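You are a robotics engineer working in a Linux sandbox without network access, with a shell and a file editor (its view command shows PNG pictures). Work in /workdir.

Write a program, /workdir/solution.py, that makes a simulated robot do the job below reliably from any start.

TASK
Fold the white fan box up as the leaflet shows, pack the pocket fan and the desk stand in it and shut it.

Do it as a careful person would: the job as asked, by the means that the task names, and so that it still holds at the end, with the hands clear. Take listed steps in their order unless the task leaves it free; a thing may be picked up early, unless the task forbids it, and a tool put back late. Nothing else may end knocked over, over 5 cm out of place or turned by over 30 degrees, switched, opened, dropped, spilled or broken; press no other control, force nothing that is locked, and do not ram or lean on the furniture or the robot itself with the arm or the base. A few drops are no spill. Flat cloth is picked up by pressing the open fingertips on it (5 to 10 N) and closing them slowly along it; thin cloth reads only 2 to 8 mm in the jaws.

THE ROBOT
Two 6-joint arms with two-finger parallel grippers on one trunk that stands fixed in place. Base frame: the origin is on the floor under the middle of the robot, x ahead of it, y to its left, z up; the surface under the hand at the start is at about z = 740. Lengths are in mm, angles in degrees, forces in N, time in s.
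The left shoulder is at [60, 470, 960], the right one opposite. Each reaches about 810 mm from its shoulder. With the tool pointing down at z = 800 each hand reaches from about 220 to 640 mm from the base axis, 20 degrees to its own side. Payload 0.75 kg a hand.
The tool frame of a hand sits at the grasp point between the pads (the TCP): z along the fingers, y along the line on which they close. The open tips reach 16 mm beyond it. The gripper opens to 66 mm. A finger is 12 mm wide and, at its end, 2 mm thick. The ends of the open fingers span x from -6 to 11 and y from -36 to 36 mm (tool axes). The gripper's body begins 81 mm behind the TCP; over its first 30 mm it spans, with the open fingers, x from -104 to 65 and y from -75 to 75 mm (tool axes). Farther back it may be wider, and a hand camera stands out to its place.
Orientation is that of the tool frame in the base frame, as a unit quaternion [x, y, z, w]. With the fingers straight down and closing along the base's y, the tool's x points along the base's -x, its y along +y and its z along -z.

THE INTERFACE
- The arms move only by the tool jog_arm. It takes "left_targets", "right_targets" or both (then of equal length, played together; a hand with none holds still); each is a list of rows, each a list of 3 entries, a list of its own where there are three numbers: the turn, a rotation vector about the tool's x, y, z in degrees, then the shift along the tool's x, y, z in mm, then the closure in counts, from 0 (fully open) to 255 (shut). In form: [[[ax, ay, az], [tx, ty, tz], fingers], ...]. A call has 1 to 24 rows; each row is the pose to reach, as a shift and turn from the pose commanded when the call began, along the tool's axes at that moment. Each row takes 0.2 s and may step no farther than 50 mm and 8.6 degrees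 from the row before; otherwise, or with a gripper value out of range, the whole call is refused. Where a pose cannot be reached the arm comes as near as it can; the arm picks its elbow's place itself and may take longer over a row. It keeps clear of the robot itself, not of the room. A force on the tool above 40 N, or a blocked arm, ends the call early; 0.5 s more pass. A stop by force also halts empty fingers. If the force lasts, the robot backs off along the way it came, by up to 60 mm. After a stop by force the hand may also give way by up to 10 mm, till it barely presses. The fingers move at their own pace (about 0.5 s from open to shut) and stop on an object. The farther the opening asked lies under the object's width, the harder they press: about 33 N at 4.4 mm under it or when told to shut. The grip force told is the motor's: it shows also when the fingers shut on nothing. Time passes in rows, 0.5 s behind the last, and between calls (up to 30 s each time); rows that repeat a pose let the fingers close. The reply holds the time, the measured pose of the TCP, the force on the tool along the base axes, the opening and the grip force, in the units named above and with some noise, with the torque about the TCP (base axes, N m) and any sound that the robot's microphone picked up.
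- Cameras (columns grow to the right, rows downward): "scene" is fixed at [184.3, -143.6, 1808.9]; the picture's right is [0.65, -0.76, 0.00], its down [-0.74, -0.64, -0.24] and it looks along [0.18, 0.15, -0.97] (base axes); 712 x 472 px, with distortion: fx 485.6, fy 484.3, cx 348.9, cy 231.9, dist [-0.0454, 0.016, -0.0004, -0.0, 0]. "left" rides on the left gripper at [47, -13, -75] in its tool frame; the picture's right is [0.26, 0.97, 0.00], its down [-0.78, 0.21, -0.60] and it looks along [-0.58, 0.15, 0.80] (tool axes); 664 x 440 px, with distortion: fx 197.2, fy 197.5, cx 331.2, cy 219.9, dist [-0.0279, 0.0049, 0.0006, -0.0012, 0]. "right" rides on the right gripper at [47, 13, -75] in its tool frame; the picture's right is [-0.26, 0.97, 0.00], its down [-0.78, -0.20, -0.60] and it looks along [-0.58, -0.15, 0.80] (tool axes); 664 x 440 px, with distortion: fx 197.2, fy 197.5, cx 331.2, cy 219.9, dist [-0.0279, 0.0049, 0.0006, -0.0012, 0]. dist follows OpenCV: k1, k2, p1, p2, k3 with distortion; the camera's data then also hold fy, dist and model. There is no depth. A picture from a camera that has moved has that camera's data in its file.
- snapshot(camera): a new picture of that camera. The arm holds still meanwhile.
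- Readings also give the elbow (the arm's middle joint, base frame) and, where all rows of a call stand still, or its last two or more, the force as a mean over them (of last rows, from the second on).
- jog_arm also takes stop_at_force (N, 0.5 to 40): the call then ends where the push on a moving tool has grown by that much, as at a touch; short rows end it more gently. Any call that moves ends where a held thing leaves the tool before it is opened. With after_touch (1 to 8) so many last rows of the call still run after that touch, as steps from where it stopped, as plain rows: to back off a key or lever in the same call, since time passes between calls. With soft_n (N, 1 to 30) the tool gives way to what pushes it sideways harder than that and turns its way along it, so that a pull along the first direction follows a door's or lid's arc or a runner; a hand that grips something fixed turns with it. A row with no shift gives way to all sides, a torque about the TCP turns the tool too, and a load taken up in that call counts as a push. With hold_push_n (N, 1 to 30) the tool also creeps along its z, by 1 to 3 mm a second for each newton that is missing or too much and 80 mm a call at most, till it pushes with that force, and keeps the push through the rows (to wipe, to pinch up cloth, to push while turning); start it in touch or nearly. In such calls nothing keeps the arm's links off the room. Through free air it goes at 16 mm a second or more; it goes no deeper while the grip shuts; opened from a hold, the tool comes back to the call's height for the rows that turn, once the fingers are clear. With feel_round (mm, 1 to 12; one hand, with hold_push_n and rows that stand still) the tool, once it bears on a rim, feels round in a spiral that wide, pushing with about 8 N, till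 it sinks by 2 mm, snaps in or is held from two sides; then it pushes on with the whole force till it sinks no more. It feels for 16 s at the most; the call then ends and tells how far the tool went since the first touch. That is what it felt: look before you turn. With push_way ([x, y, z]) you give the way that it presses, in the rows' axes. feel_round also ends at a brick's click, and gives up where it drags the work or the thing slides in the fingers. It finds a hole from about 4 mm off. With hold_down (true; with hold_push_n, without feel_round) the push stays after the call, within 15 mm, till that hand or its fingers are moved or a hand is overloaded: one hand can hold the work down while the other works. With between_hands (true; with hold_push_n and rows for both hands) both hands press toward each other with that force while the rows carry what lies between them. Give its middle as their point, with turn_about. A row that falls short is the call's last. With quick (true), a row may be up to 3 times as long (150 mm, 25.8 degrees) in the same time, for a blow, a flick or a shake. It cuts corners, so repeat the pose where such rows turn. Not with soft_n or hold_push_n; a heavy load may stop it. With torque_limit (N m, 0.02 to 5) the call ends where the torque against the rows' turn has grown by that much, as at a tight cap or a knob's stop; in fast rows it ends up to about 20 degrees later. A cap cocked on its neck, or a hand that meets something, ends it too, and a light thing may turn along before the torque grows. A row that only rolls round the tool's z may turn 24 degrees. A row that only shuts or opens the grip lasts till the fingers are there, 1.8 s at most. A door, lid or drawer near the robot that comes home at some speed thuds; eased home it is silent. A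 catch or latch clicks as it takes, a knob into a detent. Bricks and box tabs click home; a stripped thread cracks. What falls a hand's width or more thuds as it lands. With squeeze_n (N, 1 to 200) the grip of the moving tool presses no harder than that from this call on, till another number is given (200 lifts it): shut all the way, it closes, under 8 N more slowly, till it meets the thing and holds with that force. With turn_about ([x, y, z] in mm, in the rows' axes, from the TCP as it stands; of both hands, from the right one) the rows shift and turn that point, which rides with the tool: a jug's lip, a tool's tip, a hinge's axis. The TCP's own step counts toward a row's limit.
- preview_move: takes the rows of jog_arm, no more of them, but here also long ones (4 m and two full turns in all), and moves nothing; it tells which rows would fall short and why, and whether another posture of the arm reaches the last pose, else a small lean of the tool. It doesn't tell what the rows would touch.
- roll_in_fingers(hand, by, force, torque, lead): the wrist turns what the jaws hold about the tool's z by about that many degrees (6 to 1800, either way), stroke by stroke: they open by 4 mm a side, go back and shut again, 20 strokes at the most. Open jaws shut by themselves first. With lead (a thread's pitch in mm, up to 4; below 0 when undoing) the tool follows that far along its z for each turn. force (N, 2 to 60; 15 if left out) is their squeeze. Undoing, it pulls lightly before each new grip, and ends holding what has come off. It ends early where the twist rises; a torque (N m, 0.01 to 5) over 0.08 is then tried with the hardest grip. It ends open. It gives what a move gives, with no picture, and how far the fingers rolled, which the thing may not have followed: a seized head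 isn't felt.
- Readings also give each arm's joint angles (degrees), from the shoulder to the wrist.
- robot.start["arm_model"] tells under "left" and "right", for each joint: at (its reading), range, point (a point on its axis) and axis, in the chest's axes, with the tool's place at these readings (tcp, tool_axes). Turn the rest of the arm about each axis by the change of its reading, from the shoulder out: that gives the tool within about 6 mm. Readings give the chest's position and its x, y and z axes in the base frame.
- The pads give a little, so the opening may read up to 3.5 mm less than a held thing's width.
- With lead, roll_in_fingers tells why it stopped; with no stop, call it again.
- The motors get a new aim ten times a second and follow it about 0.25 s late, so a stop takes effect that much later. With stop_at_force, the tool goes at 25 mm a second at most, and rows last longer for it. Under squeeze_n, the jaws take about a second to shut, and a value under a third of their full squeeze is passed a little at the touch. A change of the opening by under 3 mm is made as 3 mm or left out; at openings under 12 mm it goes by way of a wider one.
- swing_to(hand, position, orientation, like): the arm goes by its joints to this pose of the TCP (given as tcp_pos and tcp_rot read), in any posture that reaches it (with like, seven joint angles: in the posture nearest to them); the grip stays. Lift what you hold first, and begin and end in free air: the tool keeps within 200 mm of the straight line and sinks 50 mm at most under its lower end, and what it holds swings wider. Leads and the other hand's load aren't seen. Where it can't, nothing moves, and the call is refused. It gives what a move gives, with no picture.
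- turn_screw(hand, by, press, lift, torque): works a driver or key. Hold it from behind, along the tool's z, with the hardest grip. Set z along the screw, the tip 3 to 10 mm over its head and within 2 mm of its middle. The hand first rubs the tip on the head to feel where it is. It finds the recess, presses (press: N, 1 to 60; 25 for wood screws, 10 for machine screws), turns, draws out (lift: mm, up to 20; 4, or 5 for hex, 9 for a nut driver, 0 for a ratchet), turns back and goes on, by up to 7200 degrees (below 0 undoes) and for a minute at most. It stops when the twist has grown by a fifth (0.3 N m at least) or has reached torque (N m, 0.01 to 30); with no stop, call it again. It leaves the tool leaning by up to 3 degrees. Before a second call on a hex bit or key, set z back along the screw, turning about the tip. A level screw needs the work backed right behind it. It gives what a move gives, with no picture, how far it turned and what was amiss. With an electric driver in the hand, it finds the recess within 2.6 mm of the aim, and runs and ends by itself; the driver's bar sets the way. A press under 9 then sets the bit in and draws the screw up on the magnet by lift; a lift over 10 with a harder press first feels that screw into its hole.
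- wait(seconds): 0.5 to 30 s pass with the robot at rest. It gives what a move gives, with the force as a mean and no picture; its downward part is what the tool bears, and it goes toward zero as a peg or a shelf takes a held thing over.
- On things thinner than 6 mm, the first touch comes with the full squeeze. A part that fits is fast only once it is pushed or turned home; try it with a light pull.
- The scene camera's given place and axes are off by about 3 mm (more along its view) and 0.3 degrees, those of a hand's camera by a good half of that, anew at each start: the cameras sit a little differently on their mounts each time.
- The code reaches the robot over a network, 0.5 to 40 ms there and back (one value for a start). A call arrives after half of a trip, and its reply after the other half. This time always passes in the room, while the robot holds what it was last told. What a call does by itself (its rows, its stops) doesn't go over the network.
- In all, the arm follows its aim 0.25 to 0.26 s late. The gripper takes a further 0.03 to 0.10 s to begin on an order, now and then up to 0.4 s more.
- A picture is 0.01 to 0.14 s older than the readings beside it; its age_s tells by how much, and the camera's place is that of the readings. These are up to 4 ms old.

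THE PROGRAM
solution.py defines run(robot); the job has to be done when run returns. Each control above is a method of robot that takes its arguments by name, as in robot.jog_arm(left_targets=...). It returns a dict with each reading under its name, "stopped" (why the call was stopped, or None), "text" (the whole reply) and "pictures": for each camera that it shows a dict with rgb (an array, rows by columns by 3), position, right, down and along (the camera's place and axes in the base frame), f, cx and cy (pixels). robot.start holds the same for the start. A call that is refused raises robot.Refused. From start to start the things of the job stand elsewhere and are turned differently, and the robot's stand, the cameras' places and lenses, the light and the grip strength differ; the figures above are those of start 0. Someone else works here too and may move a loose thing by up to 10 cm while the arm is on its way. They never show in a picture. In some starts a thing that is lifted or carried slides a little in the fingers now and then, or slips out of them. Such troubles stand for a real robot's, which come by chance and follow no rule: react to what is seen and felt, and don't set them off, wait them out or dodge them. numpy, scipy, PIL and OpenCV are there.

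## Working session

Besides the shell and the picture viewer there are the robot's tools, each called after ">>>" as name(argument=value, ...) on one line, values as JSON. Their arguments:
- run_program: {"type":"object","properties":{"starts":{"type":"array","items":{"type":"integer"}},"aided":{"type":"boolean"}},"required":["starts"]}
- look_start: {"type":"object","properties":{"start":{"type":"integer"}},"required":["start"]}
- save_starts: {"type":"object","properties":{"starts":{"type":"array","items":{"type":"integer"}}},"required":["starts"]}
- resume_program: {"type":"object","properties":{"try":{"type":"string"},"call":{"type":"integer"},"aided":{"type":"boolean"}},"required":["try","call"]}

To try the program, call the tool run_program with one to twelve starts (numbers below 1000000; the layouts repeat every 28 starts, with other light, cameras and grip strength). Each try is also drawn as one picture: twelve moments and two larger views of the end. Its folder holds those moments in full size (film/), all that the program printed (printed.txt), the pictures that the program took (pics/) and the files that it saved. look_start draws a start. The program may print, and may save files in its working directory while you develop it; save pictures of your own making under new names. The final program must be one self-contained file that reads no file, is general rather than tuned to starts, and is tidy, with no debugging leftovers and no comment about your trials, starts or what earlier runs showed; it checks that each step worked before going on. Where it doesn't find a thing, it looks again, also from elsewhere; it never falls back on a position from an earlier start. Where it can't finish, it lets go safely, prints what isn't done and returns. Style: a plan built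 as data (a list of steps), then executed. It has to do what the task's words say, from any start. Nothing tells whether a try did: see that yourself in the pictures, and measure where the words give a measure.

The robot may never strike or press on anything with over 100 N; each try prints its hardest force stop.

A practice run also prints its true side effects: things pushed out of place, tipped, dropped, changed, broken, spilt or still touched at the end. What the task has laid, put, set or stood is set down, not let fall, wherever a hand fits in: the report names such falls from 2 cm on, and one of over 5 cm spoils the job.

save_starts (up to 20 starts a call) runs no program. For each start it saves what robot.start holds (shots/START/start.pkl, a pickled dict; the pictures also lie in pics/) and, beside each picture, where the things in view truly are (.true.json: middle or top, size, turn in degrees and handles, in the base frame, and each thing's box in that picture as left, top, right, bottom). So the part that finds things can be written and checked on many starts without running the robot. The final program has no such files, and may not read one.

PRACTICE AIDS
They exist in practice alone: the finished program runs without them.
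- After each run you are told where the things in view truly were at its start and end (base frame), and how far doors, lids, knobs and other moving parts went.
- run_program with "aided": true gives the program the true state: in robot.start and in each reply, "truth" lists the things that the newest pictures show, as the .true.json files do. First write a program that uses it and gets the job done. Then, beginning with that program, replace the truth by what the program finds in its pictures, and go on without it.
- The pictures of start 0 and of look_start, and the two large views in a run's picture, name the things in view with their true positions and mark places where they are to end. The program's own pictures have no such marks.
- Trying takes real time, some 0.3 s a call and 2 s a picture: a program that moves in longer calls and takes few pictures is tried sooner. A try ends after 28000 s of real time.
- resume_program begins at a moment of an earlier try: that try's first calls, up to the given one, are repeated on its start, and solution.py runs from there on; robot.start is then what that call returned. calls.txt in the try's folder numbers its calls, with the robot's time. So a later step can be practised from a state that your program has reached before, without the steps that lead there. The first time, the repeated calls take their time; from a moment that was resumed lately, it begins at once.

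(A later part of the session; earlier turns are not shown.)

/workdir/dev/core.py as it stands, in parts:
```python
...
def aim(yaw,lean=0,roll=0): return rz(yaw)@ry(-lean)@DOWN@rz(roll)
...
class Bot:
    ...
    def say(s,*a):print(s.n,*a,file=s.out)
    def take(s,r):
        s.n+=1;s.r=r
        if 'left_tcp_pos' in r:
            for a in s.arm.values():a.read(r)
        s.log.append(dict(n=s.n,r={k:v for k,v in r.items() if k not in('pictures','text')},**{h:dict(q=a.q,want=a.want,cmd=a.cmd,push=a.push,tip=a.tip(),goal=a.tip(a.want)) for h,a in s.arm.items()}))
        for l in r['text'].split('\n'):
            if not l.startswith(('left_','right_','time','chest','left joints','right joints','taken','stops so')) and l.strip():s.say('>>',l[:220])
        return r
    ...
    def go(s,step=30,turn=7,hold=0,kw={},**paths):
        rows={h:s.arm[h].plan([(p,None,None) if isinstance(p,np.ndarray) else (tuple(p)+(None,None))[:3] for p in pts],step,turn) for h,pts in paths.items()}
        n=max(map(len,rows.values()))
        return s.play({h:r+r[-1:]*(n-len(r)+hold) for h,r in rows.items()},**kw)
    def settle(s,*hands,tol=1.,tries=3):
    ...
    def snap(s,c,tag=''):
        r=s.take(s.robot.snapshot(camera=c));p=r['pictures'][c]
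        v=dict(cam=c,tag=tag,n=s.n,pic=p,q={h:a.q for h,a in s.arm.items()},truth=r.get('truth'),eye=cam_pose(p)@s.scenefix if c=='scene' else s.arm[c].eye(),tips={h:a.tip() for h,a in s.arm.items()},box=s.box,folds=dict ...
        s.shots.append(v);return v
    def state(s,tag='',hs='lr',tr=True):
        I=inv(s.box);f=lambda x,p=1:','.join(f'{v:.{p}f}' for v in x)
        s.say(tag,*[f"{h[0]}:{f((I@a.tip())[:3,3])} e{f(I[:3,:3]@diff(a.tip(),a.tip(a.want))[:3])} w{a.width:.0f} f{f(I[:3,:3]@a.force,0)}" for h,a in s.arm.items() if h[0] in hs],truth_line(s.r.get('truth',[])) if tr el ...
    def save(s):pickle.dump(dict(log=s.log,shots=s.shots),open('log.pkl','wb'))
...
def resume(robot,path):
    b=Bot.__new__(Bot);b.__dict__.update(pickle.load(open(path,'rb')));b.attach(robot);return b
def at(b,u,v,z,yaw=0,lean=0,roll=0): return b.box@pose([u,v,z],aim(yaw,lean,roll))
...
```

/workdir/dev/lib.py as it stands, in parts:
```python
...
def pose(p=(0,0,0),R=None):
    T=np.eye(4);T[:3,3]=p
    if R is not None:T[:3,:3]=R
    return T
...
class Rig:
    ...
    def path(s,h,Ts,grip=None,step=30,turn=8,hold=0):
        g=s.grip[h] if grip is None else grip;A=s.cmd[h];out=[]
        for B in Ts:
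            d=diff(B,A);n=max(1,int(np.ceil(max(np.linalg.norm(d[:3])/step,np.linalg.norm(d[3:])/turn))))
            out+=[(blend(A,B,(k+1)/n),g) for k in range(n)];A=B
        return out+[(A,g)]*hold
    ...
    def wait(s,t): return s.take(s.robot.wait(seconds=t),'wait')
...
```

```bash
cd /workdir; cat dev/vis.py dev/show.py; ls runs shots | head -80
```

```text
from lib import *
from scipy.spatial import cKDTree
HALF=1.4
def sym(pts): return pts+[(-u,v) for u,v in pts[::-1]]
def flip(pts,su,sv=1): return [(su*u,sv*v) for u,v in pts]
EAR=[(129.8,60.7),(177.5,60.7),(177.5,101),(167.7,120.7),(129.8,120.7)]
WING=[(122,-123.5),(132,-126.5),(141,-133),(150,-143),(159,-157),(167,-172),(167,-211),(122,-228)]
# name: parent, point on the crease, fold axis, outline
PANELS={'base':(None,None,None,sym([(126.5,-64.1),(126.5,64.1)])),
 'front':('base',(0,64.1),(1,0),sym([(127.5,64.1),(127.5,117.2)])),
 'rim':('front',(0,117.2),(1,0),sym([(123.5,117.2),(123.5,123.9)])),
 'inner':('rim',(0,123.9),(1,0),sym([(123.5,123.9),(120.5,175.5),(87.5,175.5),(85.5,178.5),(54.5,178.5),(52.5,175.5)])),
 'back':('base',(0,-64.1),(-1,0),sym([(126.5,-117),(126.5,-64.1)])),
 'lid':('back',(0,-117),(-1,0),sym([(122,-235.2),(122,-117)])),
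 'flap':('lid',(0,-235.2),(-1,0),sym([(105,-279.7),(117,-235.2)]))}
for su,e in((1,'far'),(-1,'near')):
    PANELS[e+' side']=('base',(su*126.5,0),(0,-su),flip([(126.5,-60.7),(179.7,-60.7),(179.7,60.7),(126.5,60.7)],su))
    PANELS[e+' front ear']=(e+' side',(0,60.7),(1,0),flip(EAR,su))
    PANELS[e+' back ear']=(e+' side',(0,-60.7),(-1,0),flip(EAR,su,-1))
    PANELS[e+' wing']=('lid',(su*122,0),(0,-su),flip(WING,su))
TRUTH={'front wall':'front','wall top':'rim','inner wall':'inner','back wall':'back','lid':'lid','lid flap':'flap'}
for a,b in(('left','far'),('right','near')):
    TRUTH.update({a+' side':b+' side',a+' front ear':b+' front ear',a+' back ear':b+' back ear',a+' lid wing':b+' wing'})
def truth_folds(tr):
    return {TRUTH[t['name'][14:]]:t['now'] for t in tr if t['name'][14:] in TRUTH}
def frames(folds):
    F={}
    for n,(par,pt,ax,_) in PANELS.items():
        if par is None:F[n]=np.eye(4);continue
        R=rexp(np.array([*ax,0.])*np.radians(folds.get(n,0)));p=np.array([*pt,HALF])
        F[n]=F[par]@pose(p-R@p,R)
    return F
def _samples(step=4):
    P,D,K=[],[],[]
    for k,(n,(_,_,_,o)) in enumerate(PANELS.items()):
        o=np.array(o,float)
        for a,b in zip(o,np.roll(o,-1,0)):
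            L=np.linalg.norm(b-a);m=max(1,int(L/step))
            for z in(0,2*HALF):
                for t in(np.arange(m)+.5)/m:P.append([*(a+(b-a)*t),z]);D.append([*((b-a)/L),0]);K.append(k)
    return np.array(P),np.array(D),np.array(K)
SP,SD,SK=_samples()
def place(folds,idx=slice(None),d=0):
    F=np.array(list(frames(folds).values()))[SK[idx]]
    return np.einsum('nij,nj->ni',F[:,:3,:3],SP[idx]+d*SD[idx])+F[:,:3,3]
def silhouette(pic,M,folds,up=2):
    """M: box -> camera. Samples on the outline of the box's picture, with outward normals."""
    H,W=pic['rgb'].shape[:2];mask=np.zeros((H*up,W*up),np.uint8)
    Q=app(M,place(folds));px=project(pic,Q)
    ok=(Q[:,2]>8)&(np.hypot(Q[:,0],Q[:,1])<2.4*Q[:,2])
    for k in range(len(PANELS)):
        for z in(0,2*HALF):
            s=(SK==k)&(SP[:,2]==z)&(Q[:,2]>8)
            if s.sum()>2:cv2.fillPoly(mask,[np.round((np.clip(px[s],-3000,3000)*up+(up-1)/2)*8).astype(np.int32)],1,shift=3)
    mask=cv2.morphologyEx(mask,cv2.MORPH_CLOSE,np.ones((5,5),np.uint8))
    t=project(pic,app(M,place(folds,d=.5)))-px;t/=np.linalg.norm(t,axis=1)[:,None]+1e-9;n=np.c_[t[:,1],-t[:,0]]
    ok&=(px[:,0]>4)&(px[:,0]<W-5)&(px[:,1]>4)&(px[:,1]<H-5)
    i=np.flatnonzero(ok)
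    def at(d):
        x=np.round((px[i]+d*n[i])*up+(up-1)/2).astype(int);return mask[x[:,1],x[:,0]]
    a,b=at(1.1)|at(3),at(-1.1)|at(-3);k=a!=b
    return i[k],(n[i]*np.where(a,-1,1)[:,None])[k],mask[::up,::up]
def edges(pic):
    """Sub-pixel points where white card meets the wooden top, with normals toward the top."""
    im=cv2.GaussianBlur(pic['rgb'].astype(np.float32),(0,0),.8);R,G,B=im[...,0],im[...,1],im[...,2]
    warm=np.log((R+8)/(B+8))
    gx,gy=cv2.Sobel(B,cv2.CV_32F,1,0)/8,cv2.Sobel(B,cv2.CV_32F,0,1)/8;g=np.hypot(gx,gy)
    y,x=np.nonzero(g[4:-4,4:-4]>5);x=x+4;y=y+4;n=-np.c_[gx[y,x],gy[y,x]]/g[y,x][:,None];p=np.c_[x,y].astype(np.float32)
    from scipy.ndimage import map_coordinates as mc
    def at(a,d):q=p+d*n;return mc(a,[q[:,1],q[:,0]],order=1,mode='nearest')
    a,b,c=at(g,-1),g[y,x],at(g,1);k=(b>=a)&(b>c)
    p=(p+n*(.5*(a-c)/np.minimum(a-2*b+c,-1e-6))[:,None])[k];n=n[k]
    wo,wi=at(warm,3.5),at(warm,-3);bo,bi=at(B,3.5),at(B,-3)
    k=(wo-wi>.17)&(bi>1.3*bo)&(at(R,3.5)>.25*at(R,-3))&(bi>45)
    return p[k],n[k]
def twist(x): return pose(x[:3],rexp(np.radians(x[3:6])))
def fit_view(pic,C,folds={},gates=(40,25,15,8,4,2.5,2.5),sig=(30,30,30,10,10,10),E=None):
    """C: camera in box frame; refined."""
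    ep,en=E or edges(pic);x=np.zeros(6)
    if len(ep)<20:return C,0,9,None
    tree=None
    for gate in gates:
        i,n,_=silhouette(pic,inv(C@twist(x)),folds);P=place(folds,i)
        if len(i)<10:return C,0,9,None
        tree=cKDTree(np.c_[ep,en*gate*1.5])
        for it in range(3):
            f=lambda x:project(pic,app(inv(C@twist(x)),P))
            px=f(x);d,j=tree.query(np.c_[px,n*gate*1.5]);k=d<gate*1.3
            r=((px-ep[j])*n).sum(1);J=np.stack([((f(x+1e-2*e)-px)*n).sum(1)*100 for e in np.eye(6)],1)
            w=k/(1+(r/(gate/4))**2);Pi=np.diag(1/np.array(sig)**2.)
            Hs=J.T@(J*w[:,None])+Pi;x-=np.linalg.solve(Hs,J.T@(w*r)+Pi@x)
    return C@twist(x),int(k.sum()),float(np.sqrt((w*r*r).sum()/max(w.sum(),1e-6))),Hs
def draw(pic,M,folds={},E=True,S=2):
    im=cv2.resize(pic['rgb'],None,fx=S,fy=S,interpolation=cv2.INTER_CUBIC)
    if E:
        for p in edges(pic)[0]:im[int(p[1]*S+S/2),int(p[0]*S+S/2)]=(0,0,255)
    i,n,_=silhouette(pic,M,folds)
    for p in project(pic,app(M,place(folds,i))):cv2.circle(im,(int(p[0]*S+S/2),int(p[1]*S+S/2)),1,(255,0,0),-1)
    return im
def grid(ims,out,cols=3):
    h=max(i.shape[0] for i in ims);w=max(i.shape[1] for i in ims);W=np.zeros((h*((len(ims)+cols-1)//cols),w*cols,3),np.uint8)
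    for k,i in enumerate(ims):W[h*(k//cols):h*(k//cols)+i.shape[0],w*(k%cols):w*(k%cols)+i.shape[1]]=i
    cv2.imwrite(out,W[...,::-1])
import sys,glob; sys.path.insert(0,'/workdir/dev')
from vis import *
def last(): return sorted(glob.glob('/workdir/runs/*_start*'),key=lambda p:__import__('os').path.getmtime(p))[-1]
if __name__=='__main__':
    d=last() if sys.argv[1]=='-' else glob.glob('/workdir/runs/'+sys.argv[1]+'*')[0]
    L=pickle.load(open(d+'/log.pkl','rb'));ims=[];ns=[int(x) for x in sys.argv[3:]]
    S=[s for s in L['shots'] if s['n'] in ns] if ns[0]>0 else L['shots'][ns[0]:]
    for s in S:
        im=s['pic']['rgb']
        if s['cam']=='scene':
            c=project(s['pic'],app(inv(s['eye'])@s['box'],[0,-20,40]));r=s['pic']['f']*290/np.linalg.norm(s['eye'][:3,3]-s['box'][:3,3])
            im=cv2.resize(cv2.getRectSubPix(im,(int(2*r),int(1.5*r)),tuple(map(float,c))),(500,375),interpolation=cv2.INTER_CUBIC)
        else: im=cv2.resize(im[::-1,::-1],(500,331),interpolation=cv2.INTER_AREA)
        im=im.copy();cv2.putText(im,f"{s['n']} {s['cam']} {s['tag']}",(4,14),0,.5,(255,255,0));ims.append(im)
    grid(ims,'/tmp/m.png',int(sys.argv[2]))
runs:
003_start3
004_start1
004_start21
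004_start6
005_start21
006_start21
007_start21
008_start21

shots:
0
1
10
11
12
13
14
15
16
17
18
19
2
20
21
22
23
24
25
26
27
28
29
3
30
31
32
33
34
35
36
37
38
39
4
5
6
7
8
9
```

View /workdir/start0/pics/000_scene.png

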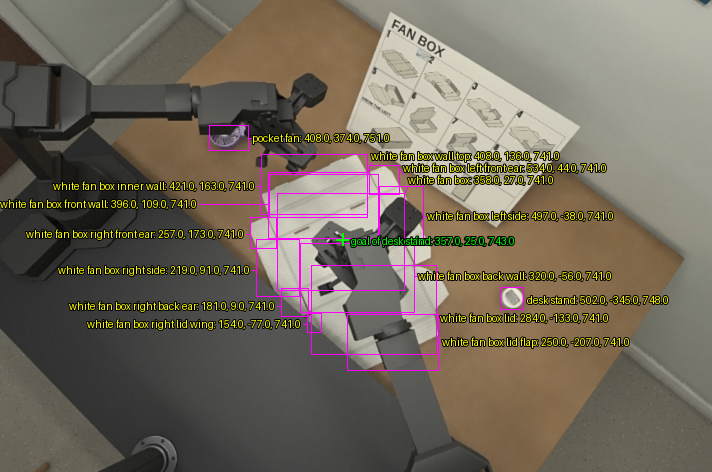

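```bash
cd /workdir; ls runs/008_start21 runs/008_start21/film pics | head -60; cat shots/21/pics/000_scene.true.json | python3 -c "
import json,sys
d=json.load(sys.stdin)
for t in (d if isinstance(d,list) else d.get('things',d)): print(t)
"
```

```text
pics:

runs/008_start21:
calls.txt
film
film.png
log.pkl
out.txt
pics
printed.txt
solution.py

runs/008_start21/film:
00_0s.png
01_12s.png
02_23s.png
03_29s.png
04_41s.png
05_52s.png
06_63s.png
07_74s.png
08_81s.png
09_81s.png
10_88s.png
11_89s.png
{'name': 'white fan box', 'centre': [393.0, 94.0, 741.0], 'size': [253.0, 128.0, 3.0], 'yaw': -178.0, 'tilt': 0, 'foot_top_z': [740.0, 743.0], 'box': [308, 189, 371, 296]}
{'name': 'pocket fan', 'centre': [329.0, 394.0, 751.0], 'size': [160.0, 76.0, 22.0], 'yaw': 43.0, 'tilt': 0, 'foot_top_z': [740.0, 762.0], 'box': [181, 244, 237, 302]}
{'name': 'white fan box inside', 'top': [393.0, 93.0, 743.0], 'size': [226.0, 91.0], 'yaw': -178.0}
{'name': 'desk stand', 'centre': [471.0, -259.0, 748.0], 'size': [46.0, 46.0, 17.0], 'yaw': -125.0, 'tilt': 0, 'foot_top_z': [740.0, 757.0], 'box': [476, 193, 497, 213]}
{'name': 'white fan box inner wall', 'centre': [388.0, 244.0, 741.0], 'handles': [[388.0, 262.0, 741.0]], 'moves': 'turns', 'axis': [1.0, 0.03, 0.0], 'pivot': [389.0, 218.0, 741.0], 'now': -0.0, 'shut_open': [90.0, 0.0], 'box': [260, 195, 287, 297]}
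{'name': 'white fan box wall top', 'centre': [389.0, 215.0, 741.0], 'moves': 'turns', 'axis': [1.0, 0.03, 0.0], 'pivot': [389.0, 211.0, 741.0], 'now': -0.0, 'shut_open': [90.0, 0.0], 'box': [283, 195, 290, 297]}
{'name': 'white fan box front wall', 'centre': [390.0, 185.0, 741.0], 'moves': 'turns', 'axis': [1.0, 0.03, 0.0], 'pivot': [391.0, 158.0, 741.0], 'now': -0.0, 'shut_open': [90.0, 0.0], 'box': [285, 193, 314, 299]}
{'name': 'white fan box left front ear', 'centre': [543.0, 189.0, 741.0], 'handles': [[532.0, 212.0, 741.0]], 'moves': 'turns', 'axis': [1.0, 0.03, 0.0], 'pivot': [545.0, 160.0, 741.0], 'now': -0.0, 'shut_open': [90.0, 0.0], 'box': [284, 174, 310, 194]}
{'name': 'white fan box right back ear', 'centre': [243.0, -1.0, 741.0], 'handles': [[248.0, -23.0, 741.0]], 'moves': 'turns', 'axis': [-1.0, -0.03, 0.0], 'pivot': [242.0, 29.0, 741.0], 'now': 0.0, 'shut_open': [90.0, 0.0], 'box': [370, 291, 397, 314]}
{'name': 'white fan box right lid wing', 'centre': [258.0, -90.0, 741.0], 'handles': [[241.0, -103.0, 741.0]], 'moves': 'turns', 'axis': [-0.03, 1.0, 0.0], 'pivot': [277.0, -86.0, 741.0], 'now': 0.0, 'shut_open': [90.0, 0.0], 'box': [397, 284, 443, 306]}
{'name': 'white fan box back wall', 'centre': [396.0, 4.0, 741.0], 'moves': 'turns', 'axis': [-1.0, -0.03, 0.0], 'pivot': [395.0, 30.0, 741.0], 'now': -0.0, 'shut_open': [90.0, 0.0], 'box': [361, 188, 395, 292]}
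{'name': 'white fan box right side', 'centre': [240.0, 89.0, 741.0], 'moves': 'turns', 'axis': [-0.03, 1.0, 0.0], 'pivot': [267.0, 90.0, 741.0], 'now': 0.0, 'shut_open': [90.0, 0.0], 'box': [315, 292, 371, 319]}
{'name': 'white fan box lid', 'centre': [399.0, -82.0, 741.0], 'moves': 'turns', 'axis': [-1.0, -0.03, 0.0], 'pivot': [397.0, -23.0, 741.0], 'now': -0.0, 'shut_open': [90.0, 0.0], 'box': [384, 188, 447, 289]}
{'name': 'white fan box left side', 'centre': [546.0, 99.0, 741.0], 'moves': 'turns', 'axis': [0.03, -1.0, 0.0], 'pivot': [520.0, 98.0, 741.0], 'now': 0.0, 'shut_open': [90.0, 0.0], 'box': [308, 169, 361, 193]}
{'name': 'white fan box lid flap', 'centre': [402.0, -163.0, 741.0], 'handles': [[402.0, -178.0, 741.0]], 'moves': 'turns', 'axis': [-1.0, -0.03, 0.0], 'pivot': [401.0, -141.0, 741.0], 'now': -0.0, 'shut_open': [90.0, 0.0], 'box': [441, 189, 465, 282]}
{'name': 'white fan box right front ear', 'centre': [237.0, 179.0, 741.0], 'handles': [[241.0, 202.0, 741.0]], 'moves': 'turns', 'axis': [1.0, 0.03, 0.0], 'pivot': [238.0, 150.0, 741.0], 'now': -0.0, 'shut_open': [90.0, 0.0], 'box': [289, 297, 316, 319]}
```

```bash
cd /workdir; ls /tmp/*.png | head -50; cat runs/008_start21/out.txt | tail -45
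```

```text
/tmp/m.png
/tmp/m0.png
/tmp/m1.png
/tmp/m2.png
31 hover r:0.0,-29.9,14.0 e0.0,0.1,-0.0 w66 f-6,-7,4 
31 settled r:0.0,-29.9,14.0 e0.0,0.1,-0.0 w66 f-6,-7,4 
32 hold r:1.3,-28.5,7.5 e1.3,1.5,1.5 w66 f-1,-3,10 
32 offset [  0.  -31.   11.3]
34 (190, 30) l:-0.6,161.1,39.9 e-0.6,2.1,-1.4 w66 f2,-0,3 
35 (190, 20) l:-0.7,159.8,30.2 e-0.7,0.8,-1.1 w66 f3,-1,3 
36 (180, 20) l:2.5,149.6,29.7 e2.5,0.6,-1.6 w66 f-7,4,2 
37 (190, 20) l:-0.3,157.2,32.7 e-0.3,-1.8,1.4 w66 f5,-3,-4 
38 (190, 30) l:0.3,158.7,42.7 e0.3,-0.4,1.4 w66 f-2,1,-5 
39 (190, 20) l:-0.2,159.2,29.2 e-0.2,0.2,-2.1 w66 f1,-1,3 
40 (182, 8) l:-0.2,152.2,17.5 e-0.2,1.2,-1.8 w66 f-4,2,3 
42 settled l:-0.5,150.4,18.9 e-0.4,-0.6,-0.4 w66 f-1,1,2 
43 5 l:-1.8,151.3,15.2 e-1.8,0.3,-1.1 w66 f-3,1,2 
44 3 l:-2.0,151.6,13.3 e-2.0,0.6,-1.0 w66 f-2,1,3 
45 1 l:-0.6,151.2,11.4 e-0.6,0.2,-0.9 w66 f-0,-0,3 
46 0 l:1.2,150.8,11.3 e1.2,-0.2,0.0 w66 f-0,0,3 
47 -1 l:1.2,150.8,11.1 e1.2,-0.2,0.8 w66 f0,1,3 
49 178 l:1.6,150.6,10.3 e1.6,3.6,-0.0 w66 f-9,7,9 
50 174 l:2.2,150.2,10.4 e2.2,7.3,0.1 w66 f-12,10,11 
51 170 l:2.8,150.1,10.3 e2.8,11.1,0.0 w66 f-15,14,15 
52 0 l:3.6,145.5,10.8 e3.6,7.5,-0.5 w66 f-4,7,-2 | 395,96,741 y2
53 1 l:4.0,145.2,11.3 e4.0,7.3,-1.0 w66 f-3,7,-4 | 395,96,741 y2
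54 2 l:3.9,145.3,11.6 e3.9,7.4,-1.7 w66 f-0,5,-6 | 395,96,741 y2
55 4 l:3.9,145.3,12.7 e3.9,7.5,-2.6 w66 f-1,6,-7 | 395,96,741 y2 front=1
56 6 l:4.2,145.2,14.4 e4.2,7.6,-2.9 w66 f-1,4,-6 | 395,96,741 y2 front=2
57 9 l:4.5,145.0,17.1 e4.5,7.8,-3.1 w66 f-0,5,-6 | 395,96,741 y2 front=3 rim=1
58 12 l:4.7,144.7,20.3 e4.7,8.1,-3.0 w66 f1,4,-6 | 395,96,741 y1 front=4 inner=1 rim=2
59 16 l:4.9,144.5,24.2 e4.9,9.0,-3.1 w66 f0,5,-7 | 396,96,741 y1 front=5 inner=2 rim=2
60 20 l:4.6,143.6,27.9 e4.6,9.6,-3.4 w66 f-1,6,-7 | 396,96,741 y1 front=6 inner=3 rim=3
63 30 l:4.9,143.5,29.4 e4.9,12.4,-3.9 w66 f-2,7,-7 | 396,96,741 y1 front=6 inner=4 rim=4
64 45 l:6.9,140.2,37.8 e6.9,16.1,-4.6 w66 f-1,10,-6 | 397,95,741 y1 front=8 inner=6 rim=7
65 60 l:0.7,114.2,48.6 e0.7,-0.8,-0.8 w66 f0,0,-5 | 397,94,741 y1
66 75 l:1.4,104.7,53.1 e1.4,0.3,-0.7 w66 f-4,5,2 | 397,94,741 y1
67 90 l:1.3,92.8,53.6 e1.3,-0.2,-1.7 w66 f-6,4,2 | 397,94,741 y1
68 full | 397,94,741 y1
70 off | 397,94,741 y1
73 later | 397,95,741 y1
```

```bash
cd /workdir; cat > dev/leaf.py <<'E'
import sys; sys.path.insert(0,'/workdir/dev')
from vis import *
import glob
best=[]
for d in sorted(glob.glob('shots/*')):
    s=pickle.load(open(d+'/start.pkl','rb'))
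    print(d,list(s['pictures'].keys())); break
L=pickle.load(open('runs/003_start3/log.pkl','rb')) if glob.glob('runs/003_start3/log.pkl') else None
print(glob.glob('runs/003_start3/*'),glob.glob('runs/003_start3/pics/*'))
E
ulimit -v 2500000; python3 dev/leaf.py
```

```text
shots/0 ['scene', 'right', 'left']
['runs/003_start3/film', 'runs/003_start3/calls.txt', 'runs/003_start3/solution.py', 'runs/003_start3/printed.txt', 'runs/003_start3/pics', 'runs/003_start3/film.png'] ['runs/003_start3/pics/015_right.json', 'runs/003_start3/pics/005_right.png', 'runs/003_start3/pics/011_right.json', 'runs/003_start3/pics/000_scene.png', 'runs/003_start3/pics/007_right.json', 'runs/003_start3/pics/000_left.json', 'runs/003_start3/pics/018_right.png', 'runs/003_start3/pics/015_right.png', 'runs/003_start3/pics/000_left.png', 'runs/003_start3/pics/022_right.png', 'runs/003_start3/pics/005_right.json', 'runs/003_start3/pics/029_right.json', 'runs/003_start3/pics/000_scene.json', 'runs/003_start3/pics/013_right.json', 'runs/003_start3/pics/011_right.png', 'runs/003_start3/pics/029_right.png', 'runs/003_start3/pics/003_scene.json', 'runs/003_start3/pics/009_right.json', 'runs/003_start3/pics/026_right.json', 'runs/003_start3/pics/003_scene.png', 'runs/003_start3/pics/000_right.png', 'runs/003_start3/pics/018_right.json', 'runs/003_start3/pics/020_right.json', 'runs/003_start3/pics/024_right.png', 'runs/003_start3/pics/009_right.png', 'runs/003_start3/pics/026_right.png', 'runs/003_start3/pics/007_right.png', 'runs/003_start3/pics/024_right.json', 'runs/003_start3/pics/013_right.png', 'runs/003_start3/pics/022_right.json', 'runs/003_start3/pics/020_right.png', 'runs/003_start3/pics/000_right.json']
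```

```bash
cd /workdir; python3 - <<'E'
import cv2,glob,numpy as np
fs=sorted(glob.glob('runs/003_start3/pics/*right.png'))
ims=[cv2.resize(cv2.imread(f)[::-1,::-1],(332,220)) for f in fs]
for i,f in zip(ims,fs): cv2.putText(i,f[-13:-4],(3,14),0,.5,(0,255,255))
while len(ims)%4: ims.append(np.zeros_like(ims[0]))
cv2.imwrite('/tmp/m.png',np.vstack([np.hstack(ims[i:i+4]) for i in range(0,len(ims),4)]))
E
```

```text
(no output)
```

View /tmp/m.png

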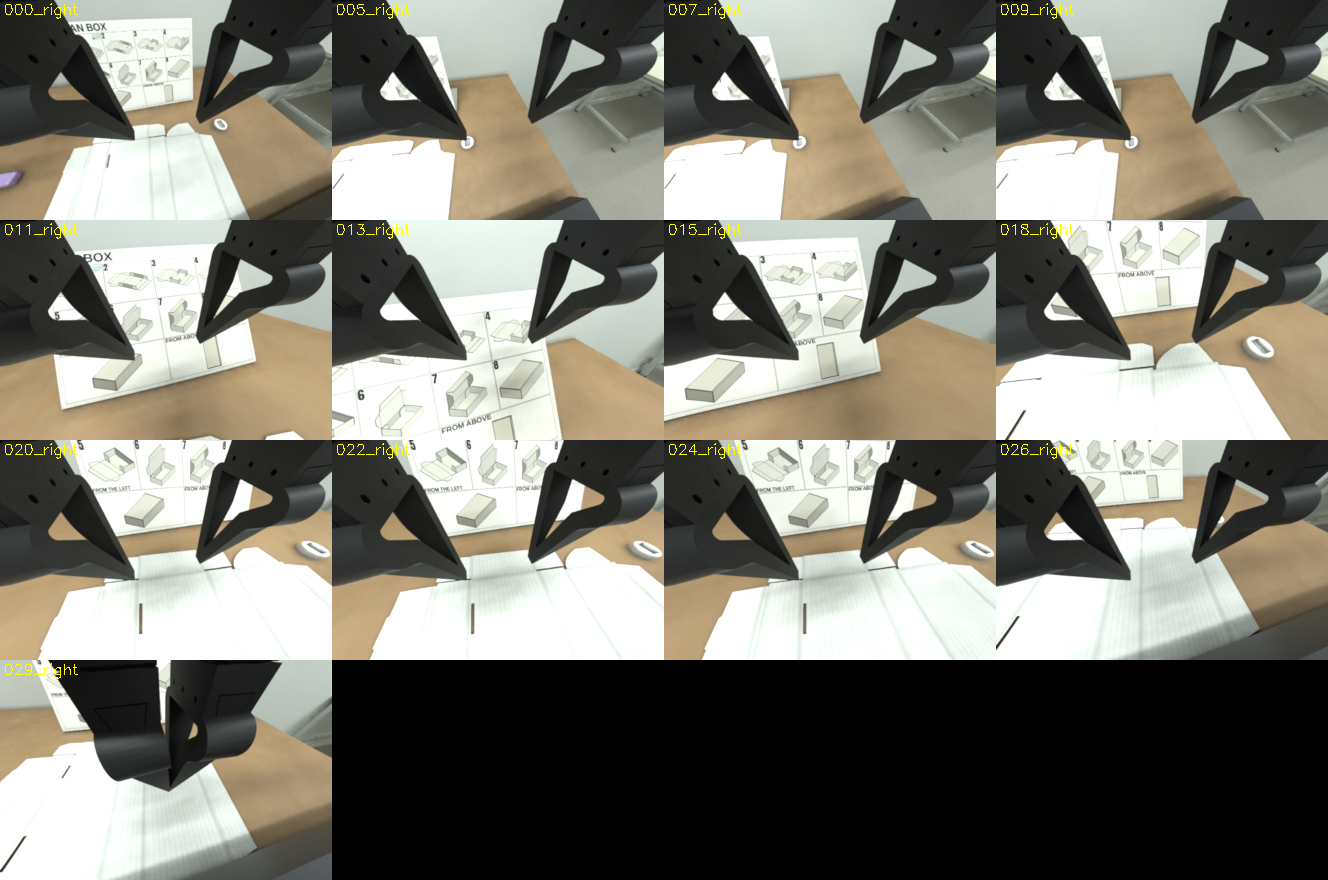

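```bash
cd /workdir; cat >> dev/core.py <<'E'
def corner(b,p,R,finger=0,w=66):
    """Pose that puts the lowest corner of one fingertip's inner edge at p (box frame)."""
    return b.box@pose(np.array(p,float)-R[:,1]*finger*w/2+R[:,0]*6*np.clip(R[2,0]*8,-1,1),R)
E
cat > solution.py <<'E'
import sys; sys.path.insert(0,'/workdir/dev')
from core import *
def run(robot):
    b=resume(robot,'/workdir/runs/007_start21/state29.pkl')
    try: exp(b)
    finally: b.save()
def exp(b):
    b.snap('scene')
    H=lambda z:at(b,30,-30,z,90,35)
    b.go(right=[(H(60),66)]);b.go(right=[H(14)],step=10)
    b.go(right=[(H(6),66,[0,0,0]),(H(6),66,[0,0,-8])],step=3);b.state('hold','r',0)
    R=aim(-90,30,0);fi=np.sign(R[0,1]);B=b.box[:3,:3]
    L=lambda u,z:corner(b,[u,10,z],R,fi)
    def arc(a,r=53.2,f=4,t=-1.4):
        c,s=np.cos(np.radians(a)),np.sin(np.radians(a))
        return (L(126.5+r*c-t*s,1.4+r*s+t*c),None,B@[-f*c,0,-f*s])
    b.go(left=[(L(190,70),66)]);b.go(left=[L(188,10)],step=10);b.settle('left');b.state('hover','l',0)
    b.go(left=[L(185,0)],step=2);b.state('down','l',0)
    b.go(left=[L(179.7,0),arc(0)],step=2);b.state('edge','l')
    for a in(3,6,10,15,20,25,30,35,40,45,50):
        b.go(left=[arc(a)],step=1.5);b.state(a,'l')
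    b.snap('left')
    b.go(left=[arc(50,65,0)],step=3);b.state('off','l');b.snap('left')
    b.take(b.robot.wait(seconds=5));b.state('later','')
    b.go(left=[L(195,30),L(190,3)],step=8);b.state('under','l')
    b.go(left=[L(170,3)],step=4);b.state('under','l')
    for top in(60,90,105,120,135):
        b.go(left=[arc(a,42,0) for a in np.arange(15 if top==60 else 35,top+1,5)],step=5);b.state(top,'l')
        if top in(90,135):b.snap('scene')
        b.go(left=[arc(a,42,0) for a in np.arange(top,29,-10)],step=10);b.state('back','l')
    b.take(b.robot.wait(seconds=10));b.state('later','');b.snap('left');b.snap('scene')
E
```

```text
(no output)
```

>>> resume_program(try="007_start21", call=29, aided=true)

```text
start 21: the program ran to its end; ended at 119 s after 42 calls; force stops 0; side effects: fan box is still touched; picture: runs/009_start21/film.png
truly, at the start (base frame, mm): white fan box middle [393.0, 94.0, 741.0], turned -178.0 degrees; pocket fan middle [329.0, 394.0, 751.0], turned 43.0 degrees; white fan box inside top [393.0, 93.0, 743.0], turned -178.0 degrees; desk stand middle [471.0, -259.0, 748.0], turned -125.0 degrees; white fan box inner wall middle [388.0, 244.0, 741.0], turned to -0.0 degrees (shut 90.0, open 0.0); white fan box wall top middle [389.0, 215.0, 741.0], turned to -0.0 degrees (shut 90.0, open 0.0); white fan box front wall middle [390.0, 185.0, 741.0], turned to -0.0 degrees (shut 90.0, open 0.0); white fan box left front ear middle [543.0, 189.0, 741.0], turned to -0.0 degrees (shut 90.0, open 0.0); white fan box right back ear middle [243.0, -1.0, 741.0], turned to 0.0 degrees (shut 90.0, open 0.0); white fan box right lid wing middle [258.0, -90.0, 741.0], turned to 0.0 degrees (shut 90.0, open 0.0);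 white fan box back wall middle [396.0, 4.0, 741.0], turned to -0.0 degrees (shut 90.0, open 0.0); white fan box right side middle [240.0, 89.0, 741.0], turned to 0.0 degrees (shut 90.0, open 0.0); white fan box lid middle [399.0, -82.0, 741.0], turned to -0.0 degrees (shut 90.0, open 0.0); white fan box left side middle [546.0, 99.0, 741.0], turned to 0.0 degrees (shut 90.0, open 0.0); white fan box lid flap middle [402.0, -163.0, 741.0], turned to -0.0 degrees (shut 90.0, open 0.0); white fan box right front ear middle [237.0, 179.0, 741.0], turned to -0.0 degrees (shut 90.0, open 0.0)
truly, at the end (base frame, mm): white fan box middle [394.0, 96.0, 741.0], turned -178.0 degrees; pocket fan middle [329.0, 394.0, 751.0], turned 43.0 degrees; white fan box inside top [394.0, 94.0, 743.0], turned -178.0 degrees; desk stand middle [471.0, -259.0, 748.0], turned -125.0 degrees; white fan box left side middle [547.0, 101.0, 741.0], turned to 0.0 degrees (shut 90.0, open 0.0); white fan box back wall middle [397.0, 5.0, 741.0], turned to 0.0 degrees (shut 90.0, open 0.0); white fan box left front ear middle [544.0, 191.0, 742.0], turned to 0.0 degrees (shut 90.0, open 0.0); white fan box left back ear middle [550.0, 11.0, 742.0], turned to 0.0 degrees (shut 90.0, open 0.0); white fan box front wall middle [391.0, 187.0, 741.0], turned to -0.0 degrees (shut 90.0, open 0.0); white fan box lid middle [400.0, -80.0, 741.0], turned to -0.0 degrees (shut 90.0, open 0.0); white fan box wall top middle [390.0, 217.0, 741.0], turned to 0.0 degrees (shut 90.0, open 0.0); white fan box left lid wing middle [541.0, -79.0, 741.0], turned to 0.0 degrees (shut 90.0, open 0.0); white fan box right side middle [241.0, 91.0, 741.0], turned to 0.0 degrees (shut 90.0, open 0.0); white fan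 box right back ear middle [244.0, 1.0, 741.0], turned to 0.0 degrees (shut 90.0, open 0.0); white fan box inner wall middle [389.0, 246.0, 741.0], turned to 0.0 degrees (shut 90.0, open 0.0); white fan box lid flap middle [403.0, -161.0, 741.0], turned to 0.0 degrees (shut 90.0, open 0.0)
truly, parts that move: white fan box inner wall turns from 90 (shut) to 0 (open) degrees: -0 at the start, -0 to -0 on the way, 0 at the end; white fan box wall top turns from 90 (shut) to 0 (open) degrees: -0 at the start, -0 to -0 on the way, 0 at the end; white fan box front wall turns from 90 (shut) to 0 (open) degrees: -0 at the start, -0 to -0 on the way, -0 at the end; white fan box left front ear turns from 90 (shut) to 0 (open) degrees: -0 at the start, -0 to -0 on the way, 0 at the end; white fan box right back ear turns from 90 (shut) to 0 (open) degrees: 0 at the start, 0 to 0 on the way, 0 at the end; white fan box right lid wing turns from 90 (shut) to 0 (open) degrees: 0 at the start, 0 to 0 on the way, 0 at the end; white fan box back wall turns from 90 (shut) to 0 (open) degrees: -0 at the start, -0 to -0 on the way, 0 at the end; white fan box right side turns from 90 (shut) to 0 (open) degrees: 0 at the start, 0 to 0 on the way, 0 at the end
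```

```bash
cd /workdir; cat $(ls -dt runs/*_start* | head -1)/out.txt; ulimit -v 2500000; python3 dev/show.py - 3 -6
```

```text
33 hold r:32.2,-30.4,7.5 e2.2,-0.4,1.5 w66 f-7,-9,14 
37 hover l:154.8,4.8,12.8 e-0.2,0.0,-0.2 w66 f-3,3,-1 
38 down l:153.9,5.1,5.5 e1.9,0.3,2.5 w66 f4,0,7 
39 edge l:147.9,6.2,5.9 e1.2,1.4,2.9 w66 f12,-6,-1 | 394,95,741 y2
40 3 l:143.6,4.7,5.8 e-3.1,-0.1,0.1 w66 f7,-3,-3 | 394,95,741 y2
41 6 l:142.6,4.9,6.2 e-4.0,0.1,-2.3 w66 f4,-1,-3 | 394,95,741 y2
42 10 l:138.7,2.0,7.7 e-7.4,-2.8,-4.5 w66 f12,-6,-5 | 394,95,741 y2
43 15 l:138.0,2.3,10.3 e-7.3,-2.5,-6.5 w66 f7,-6,-6 | 394,95,741 y2
44 20 l:136.9,2.7,14.9 e-7.0,-2.1,-6.4 w66 f11,-6,-6 | 394,95,741 y2
45 25 l:134.7,3.9,18.2 e-7.6,-0.9,-7.4 w66 f7,-4,-6 | 394,95,741 y2
46 30 l:132.6,2.8,22.9 e-7.7,-2.0,-6.9 w66 f13,-7,-5 | 394,95,741 y2
47 35 l:132.0,3.5,26.8 e-5.8,-1.3,-6.9 w66 f11,-7,-6 | 394,95,741 y2
48 40 l:129.9,4.1,30.7 e-5.3,-0.7,-6.8 w66 f12,-7,-4 | 394,95,741 y2
49 45 l:127.4,3.6,34.1 e-4.7,-1.2,-6.9 w66 f12,-7,-4 | 394,95,741 y2
50 50 l:124.1,3.8,37.2 e-4.7,-1.0,-7.1 w66 f12,-6,-5 | 394,95,741 y2
52 off l:134.7,3.6,49.8 e-1.6,-1.3,-3.5 w66 f-9,5,0 | 394,95,741 y2
54 later | 394,96,741 y2
55 under l:157.6,5.4,6.0 e0.6,0.6,0.0 w66 f3,-1,2 | 394,96,741 y2
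56 under l:137.9,4.4,5.8 e0.9,-0.4,-0.2 w66 f12,-8,-6 | 394,96,741 y2
57 60 l:116.8,4.0,40.8 e1.1,-0.9,0.8 w66 f12,-7,-4 | 394,96,741 y2
58 back l:131.1,3.2,23.0 e0.5,-1.6,-1.2 w66 f-10,5,3 | 394,96,741 y2
59 90 l:96.7,4.4,46.6 e1.8,-0.4,0.2 w66 f10,-7,-4 | 394,96,741 y2
61 back l:130.0,3.4,22.5 e-0.6,-1.4,-1.7 w66 f-10,7,2 | 394,96,741 y2
62 105 l:85.6,5.1,45.6 e1.6,0.2,0.2 w66 f10,-7,-6 | 394,96,741 y2
63 back l:128.3,3.9,27.5 e-0.4,-0.9,0.2 w66 f-10,6,2 | 394,96,741 y2
64 120 l:74.3,4.6,42.0 e0.6,-0.2,0.5 w66 f9,-7,-5 | 394,96,741 y2
65 back l:129.8,4.2,23.4 e-0.7,-0.6,-0.8 w66 f-10,6,2 | 394,96,741 y2
66 135 l:66.5,4.2,36.6 e1.7,-0.6,1.5 w66 f9,-6,-4 | 394,96,741 y2
68 back l:128.5,5.0,27.7 e-0.2,0.2,0.4 w66 f-4,3,2 | 394,96,741 y2
69 later | 394,96,741 y2
```

View /tmp/m.png

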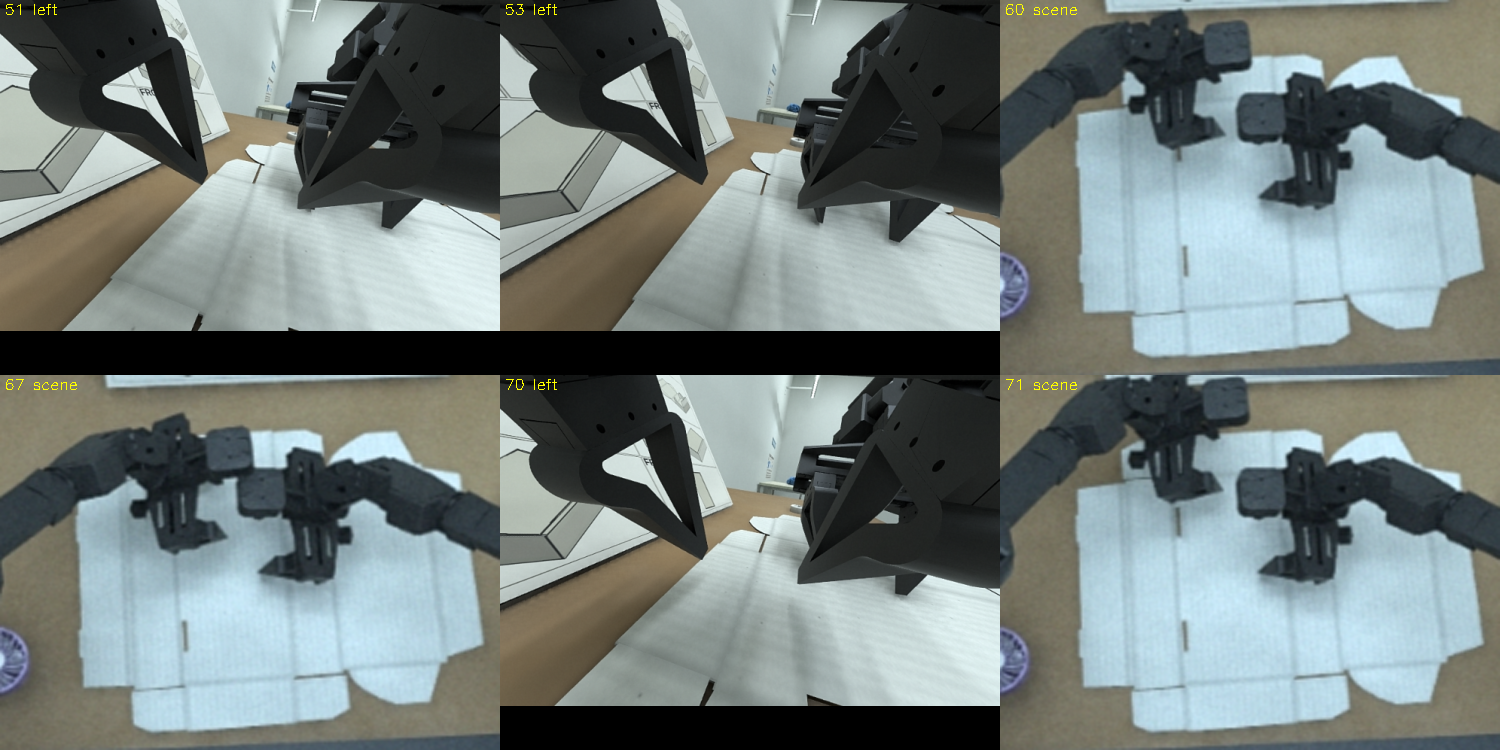

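```bash
cd /workdir; sed -i 's/R=aim(-90,30,0);fi/R=ry(10)@aim(-90,35,0);fi/; s/at(b,30,-30,z,90,35)/at(b,20,-50,z,90,40)/' solution.py; python3 -c "
import sys; sys.path.insert(0,'dev')
from core import *
print(np.round(ry(10)@aim(-90,35,0),2).tolist())"
```

```text
[[-0.1, 0.98, -0.14], [0.82, 0.0, -0.57], [-0.56, -0.17, -0.81]]
```

>>> resume_program(try="007_start21", call=29, aided=true)

```text
start 21: the program ran to its end; ended at 118 s after 41 calls; force stops 0; side effects: fan box is still touched; picture: runs/010_start21/film.png
truly, at the start (base frame, mm): white fan box middle [393.0, 94.0, 741.0], turned -178.0 degrees; pocket fan middle [329.0, 394.0, 751.0], turned 43.0 degrees; white fan box inside top [393.0, 93.0, 743.0], turned -178.0 degrees; desk stand middle [471.0, -259.0, 748.0], turned -125.0 degrees; white fan box inner wall middle [388.0, 244.0, 741.0], turned to -0.0 degrees (shut 90.0, open 0.0); white fan box wall top middle [389.0, 215.0, 741.0], turned to -0.0 degrees (shut 90.0, open 0.0); white fan box front wall middle [390.0, 185.0, 741.0], turned to -0.0 degrees (shut 90.0, open 0.0); white fan box left front ear middle [543.0, 189.0, 741.0], turned to -0.0 degrees (shut 90.0, open 0.0); white fan box right back ear middle [243.0, -1.0, 741.0], turned to 0.0 degrees (shut 90.0, open 0.0); white fan box right lid wing middle [258.0, -90.0, 741.0], turned to 0.0 degrees (shut 90.0, open 0.0); white fan box back wall middle [396.0, 4.0, 741.0], turned to -0.0 degrees (shut 90.0, open 0.0); white fan box right side middle [240.0, 89.0, 741.0], turned to 0.0 degrees (shut 90.0, open 0.0); white fan box lid middle [399.0, -82.0, 741.0], turned to -0.0 degrees (shut 90.0, open 0.0); white fan box left side middle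 [546.0, 99.0, 741.0], turned to 0.0 degrees (shut 90.0, open 0.0); white fan box lid flap middle [402.0, -163.0, 741.0], turned to -0.0 degrees (shut 90.0, open 0.0); white fan box right front ear middle [237.0, 179.0, 741.0], turned to -0.0 degrees (shut 90.0, open 0.0)
truly, at the end (base frame, mm): white fan box middle [389.0, 99.0, 741.0], turned -176.0 degrees; pocket fan middle [329.0, 394.0, 751.0], turned 43.0 degrees; white fan box inside top [389.0, 98.0, 743.0], turned -176.0 degrees; desk stand middle [471.0, -259.0, 748.0], turned -125.0 degrees; white fan box back wall middle [395.0, 9.0, 741.0], turned to 0.0 degrees (shut 90.0, open 0.0); white fan box left side middle [541.0, 109.0, 742.0], turned to 0.0 degrees (shut 90.0, open 0.0); white fan box left front ear middle [535.0, 199.0, 742.0], turned to -0.0 degrees (shut 90.0, open 0.0); white fan box left back ear middle [547.0, 20.0, 742.0], turned to 0.0 degrees (shut 90.0, open 0.0); white fan box lid middle [400.0, -77.0, 742.0], turned to -0.0 degrees (shut 90.0, open 0.0); white fan box front wall middle [382.0, 190.0, 742.0], turned to -0.0 degrees (shut 90.0, open 0.0); white fan box left lid wing middle [542.0, -70.0, 742.0], turned to 0.0 degrees (shut 90.0, open 0.0); white fan box right back ear middle [242.0, -1.0, 742.0], turned to 0.0 degrees (shut 90.0, open 0.0); white fan box wall top middle [381.0, 220.0, 741.0], turned to -0.0 degrees (shut 90.0, open 0.0); white fan box right side middle [236.0, 89.0, 742.0], turned to 0.0 degrees (shut 90.0, open 0.0); white fan box lid flap middle [406.0, -158.0, 741.0], turned to 0.0 degrees (shut 90.0, open 0.0); white fan box right lid wing middle [259.0, -89.0, 742.0], turned to 0.0 degrees (shut 90.0, open 0.0)
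truly, parts that move: white fan box inner wall turns from 90 (shut) to 0 (open) degrees: -0 at the start, -0 to -0 on the way, 0 at the end; white fan box wall top turns from 90 (shut) to 0 (open) degrees: -0 at the start, -0 to -0 on the way, -0 at the end; white fan box front wall turns from 90 (shut) to 0 (open) degrees: -0 at the start, -0 to -0 on the way, -0 at the end; white fan box left front ear turns from 90 (shut) to 0 (open) degrees: -0 at the start, -0 to -0 on the way, -0 at the end; white fan box right back ear turns from 90 (shut) to 0 (open) degrees: 0 at the start, 0 to 0 on the way, 0 at the end; white fan box right lid wing turns from 90 (shut) to 0 (open) degrees: 0 at the start, 0 to 0 on the way, 0 at the end; white fan box back wall turns from 90 (shut) to 0 (open) degrees: -0 at the start, -0 to -0 on the way, 0 at the end; white fan box right side turns from 90 (shut) to 0 (open) degrees: 0 at the start, 0 to 0 on the way, 0 at the end
```

```bash
cd /workdir; cat $(ls -dt runs/*_start* | head -1)/out.txt; ulimit -v 2500000; python3 dev/show.py - 3 -6
```

```text
33 hold r:22.6,-49.7,8.0 e2.6,0.3,2.0 w66 f-4,-6,15 
36 hover l:156.1,5.3,19.7 e-0.0,0.2,0.5 w66 f-5,3,4 
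37 down l:153.0,6.0,9.5 e-0.1,0.9,0.4 w66 f3,1,5 
38 edge l:148.3,6.5,9.5 e0.5,1.4,0.4 w66 f11,-4,-4 | 394,96,741 y2
39 3 l:147.1,7.9,9.8 e-0.7,2.8,-2.1 w66 f7,-3,-4 | 394,96,741 y2
40 6 l:147.0,7.8,11.2 e-0.6,2.7,-3.5 w66 f16,-7,-6 | 393,96,741 y2 Fs=2
41 10 l:147.0,8.0,14.1 e-0.3,2.9,-4.2 w66 f17,-7,-8 | 393,96,741 y2 Fs=5
42 15 l:145.9,9.7,16.7 e-0.4,4.6,-6.2 w66 f16,-7,-7 | 392,97,741 y2 Fs=7
43 20 l:145.0,10.3,19.0 e-0.0,5.3,-8.4 w66 f13,-6,-7 | 392,97,741 y3 Fs=10
44 25 l:138.9,6.5,24.9 e-4.5,1.4,-6.8 w66 f12,-7,-5 | 391,97,741 y3
45 30 l:133.5,3.7,27.7 e-7.9,-1.4,-8.2 w66 f14,-7,-5 | 391,97,741 y3
46 35 l:131.2,4.9,31.9 e-7.8,-0.2,-8.0 w66 f14,-7,-5 | 391,97,741 y3
47 40 l:129.5,4.5,35.2 e-6.8,-0.6,-8.4 w66 f15,-7,-5 | 391,98,741 y3
48 45 l:126.5,5.3,38.7 e-6.7,0.2,-8.4 w66 f14,-8,-5 | 391,98,741 y3
49 50 l:123.5,5.2,41.5 e-6.3,0.2,-8.9 w66 f14,-8,-4 | 391,98,741 y3
51 off l:135.8,4.0,56.5 e-1.7,-1.1,-2.9 w66 f-2,1,2 | 391,98,741 y3
53 later | 391,98,741 y3
54 under l:156.5,6.4,10.1 e-1.6,1.3,-2.0 w66 f3,-1,2 | 391,98,741 y3
55 under l:142.9,8.3,13.1 e4.8,3.2,1.0 w66 f18,-8,-5 | 390,98,741 y3 Fs=4
56 60 l:116.9,5.7,44.9 e0.1,0.5,-1.3 w66 f13,-7,-5 | 388,99,741 y4
57 back l:130.1,5.5,28.1 e-1.5,0.4,-2.2 w66 f-12,6,2 | 388,99,741 y4
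58 90 l:96.2,6.2,51.3 e0.2,1.1,-1.3 w66 f11,-7,-4 | 388,99,741 y4
60 back l:130.0,4.3,28.9 e-1.6,-0.8,-1.4 w66 f-10,6,2 | 388,99,741 y4
61 105 l:84.9,6.2,50.6 e-0.2,1.1,-0.9 w66 f11,-6,-5 | 388,99,741 y4
62 back l:127.7,4.7,31.5 e-2.1,-0.3,-2.0 w66 f-12,5,2 | 388,99,741 y4
63 120 l:74.1,5.9,47.5 e-0.7,0.8,-0.1 w66 f11,-7,-5 | 388,99,741 y4
64 back l:130.0,4.7,28.8 e-1.7,-0.3,-1.5 w66 f-11,6,3 | 388,99,741 y4
65 135 l:65.9,5.8,41.3 e-0.0,0.7,0.1 w66 f11,-4,-4 | 388,99,741 y4
67 back l:127.5,4.4,31.7 e-2.3,-0.6,-1.8 w66 f-11,6,2 | 388,99,741 y4
68 later | 389,99,741 y4
```

```bash
cd /workdir; cat > solution.py <<'E'
import sys; sys.path.insert(0,'/workdir/dev')
from core import *
def run(robot):
    b=resume(robot,'/workdir/runs/007_start21/state29.pkl')
    try: exp(b)
    finally: b.save()
def exp(b):
    b.snap('scene')
    B=b.box[:3,:3]
    R=lambda t:ry(t)@aim(-90,30,0);fi=np.sign(R(0)[0,1])
    L=lambda t,u,z,w:corner(b,[u,10,z],R(t),-fi,w)
    b.go(left=[(L(2.5,118,70,66),66)]);b.go(left=[L(2.5,118,12,66)],step=10);b.settle('left');b.state('hover','l',0)
    b.go(left=[L(2.5,118,2.8,66),(None,None,[0,0,-8]),(None,None,[0,0,-15])],step=3);b.state('down','l',0);b.snap('left')
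    b.go(left=[(None,54)],hold=4,kw=dict(squeeze_n=9));b.state('shut','l');w=b.arm['left'].width;b.say(b.r['left_gripper_force'],b.r['left_ft_torque'])
    for t in(-3,-10,-20,-30,-40,-50):
        b.go(left=[L(t,118+(66-w)/2,2.8,w)],turn=3);b.state(t,'l');b.say(b.r['left_grip_width'],b.r['left_gripper_force'],b.r['left_ft_torque'])
    b.snap('left');b.snap('scene')
    b.go(left=[(None,66)],hold=2);b.state('open','l')
    b.go(left=[(None,66,[0,0,0]),L(-30,118,10,66)],hold=2);b.state('up','l')
    b.snap('left');b.take(b.robot.wait(seconds=10));b.state('later','');b.snap('left');b.snap('scene')
E
```

```text
(no output)
```

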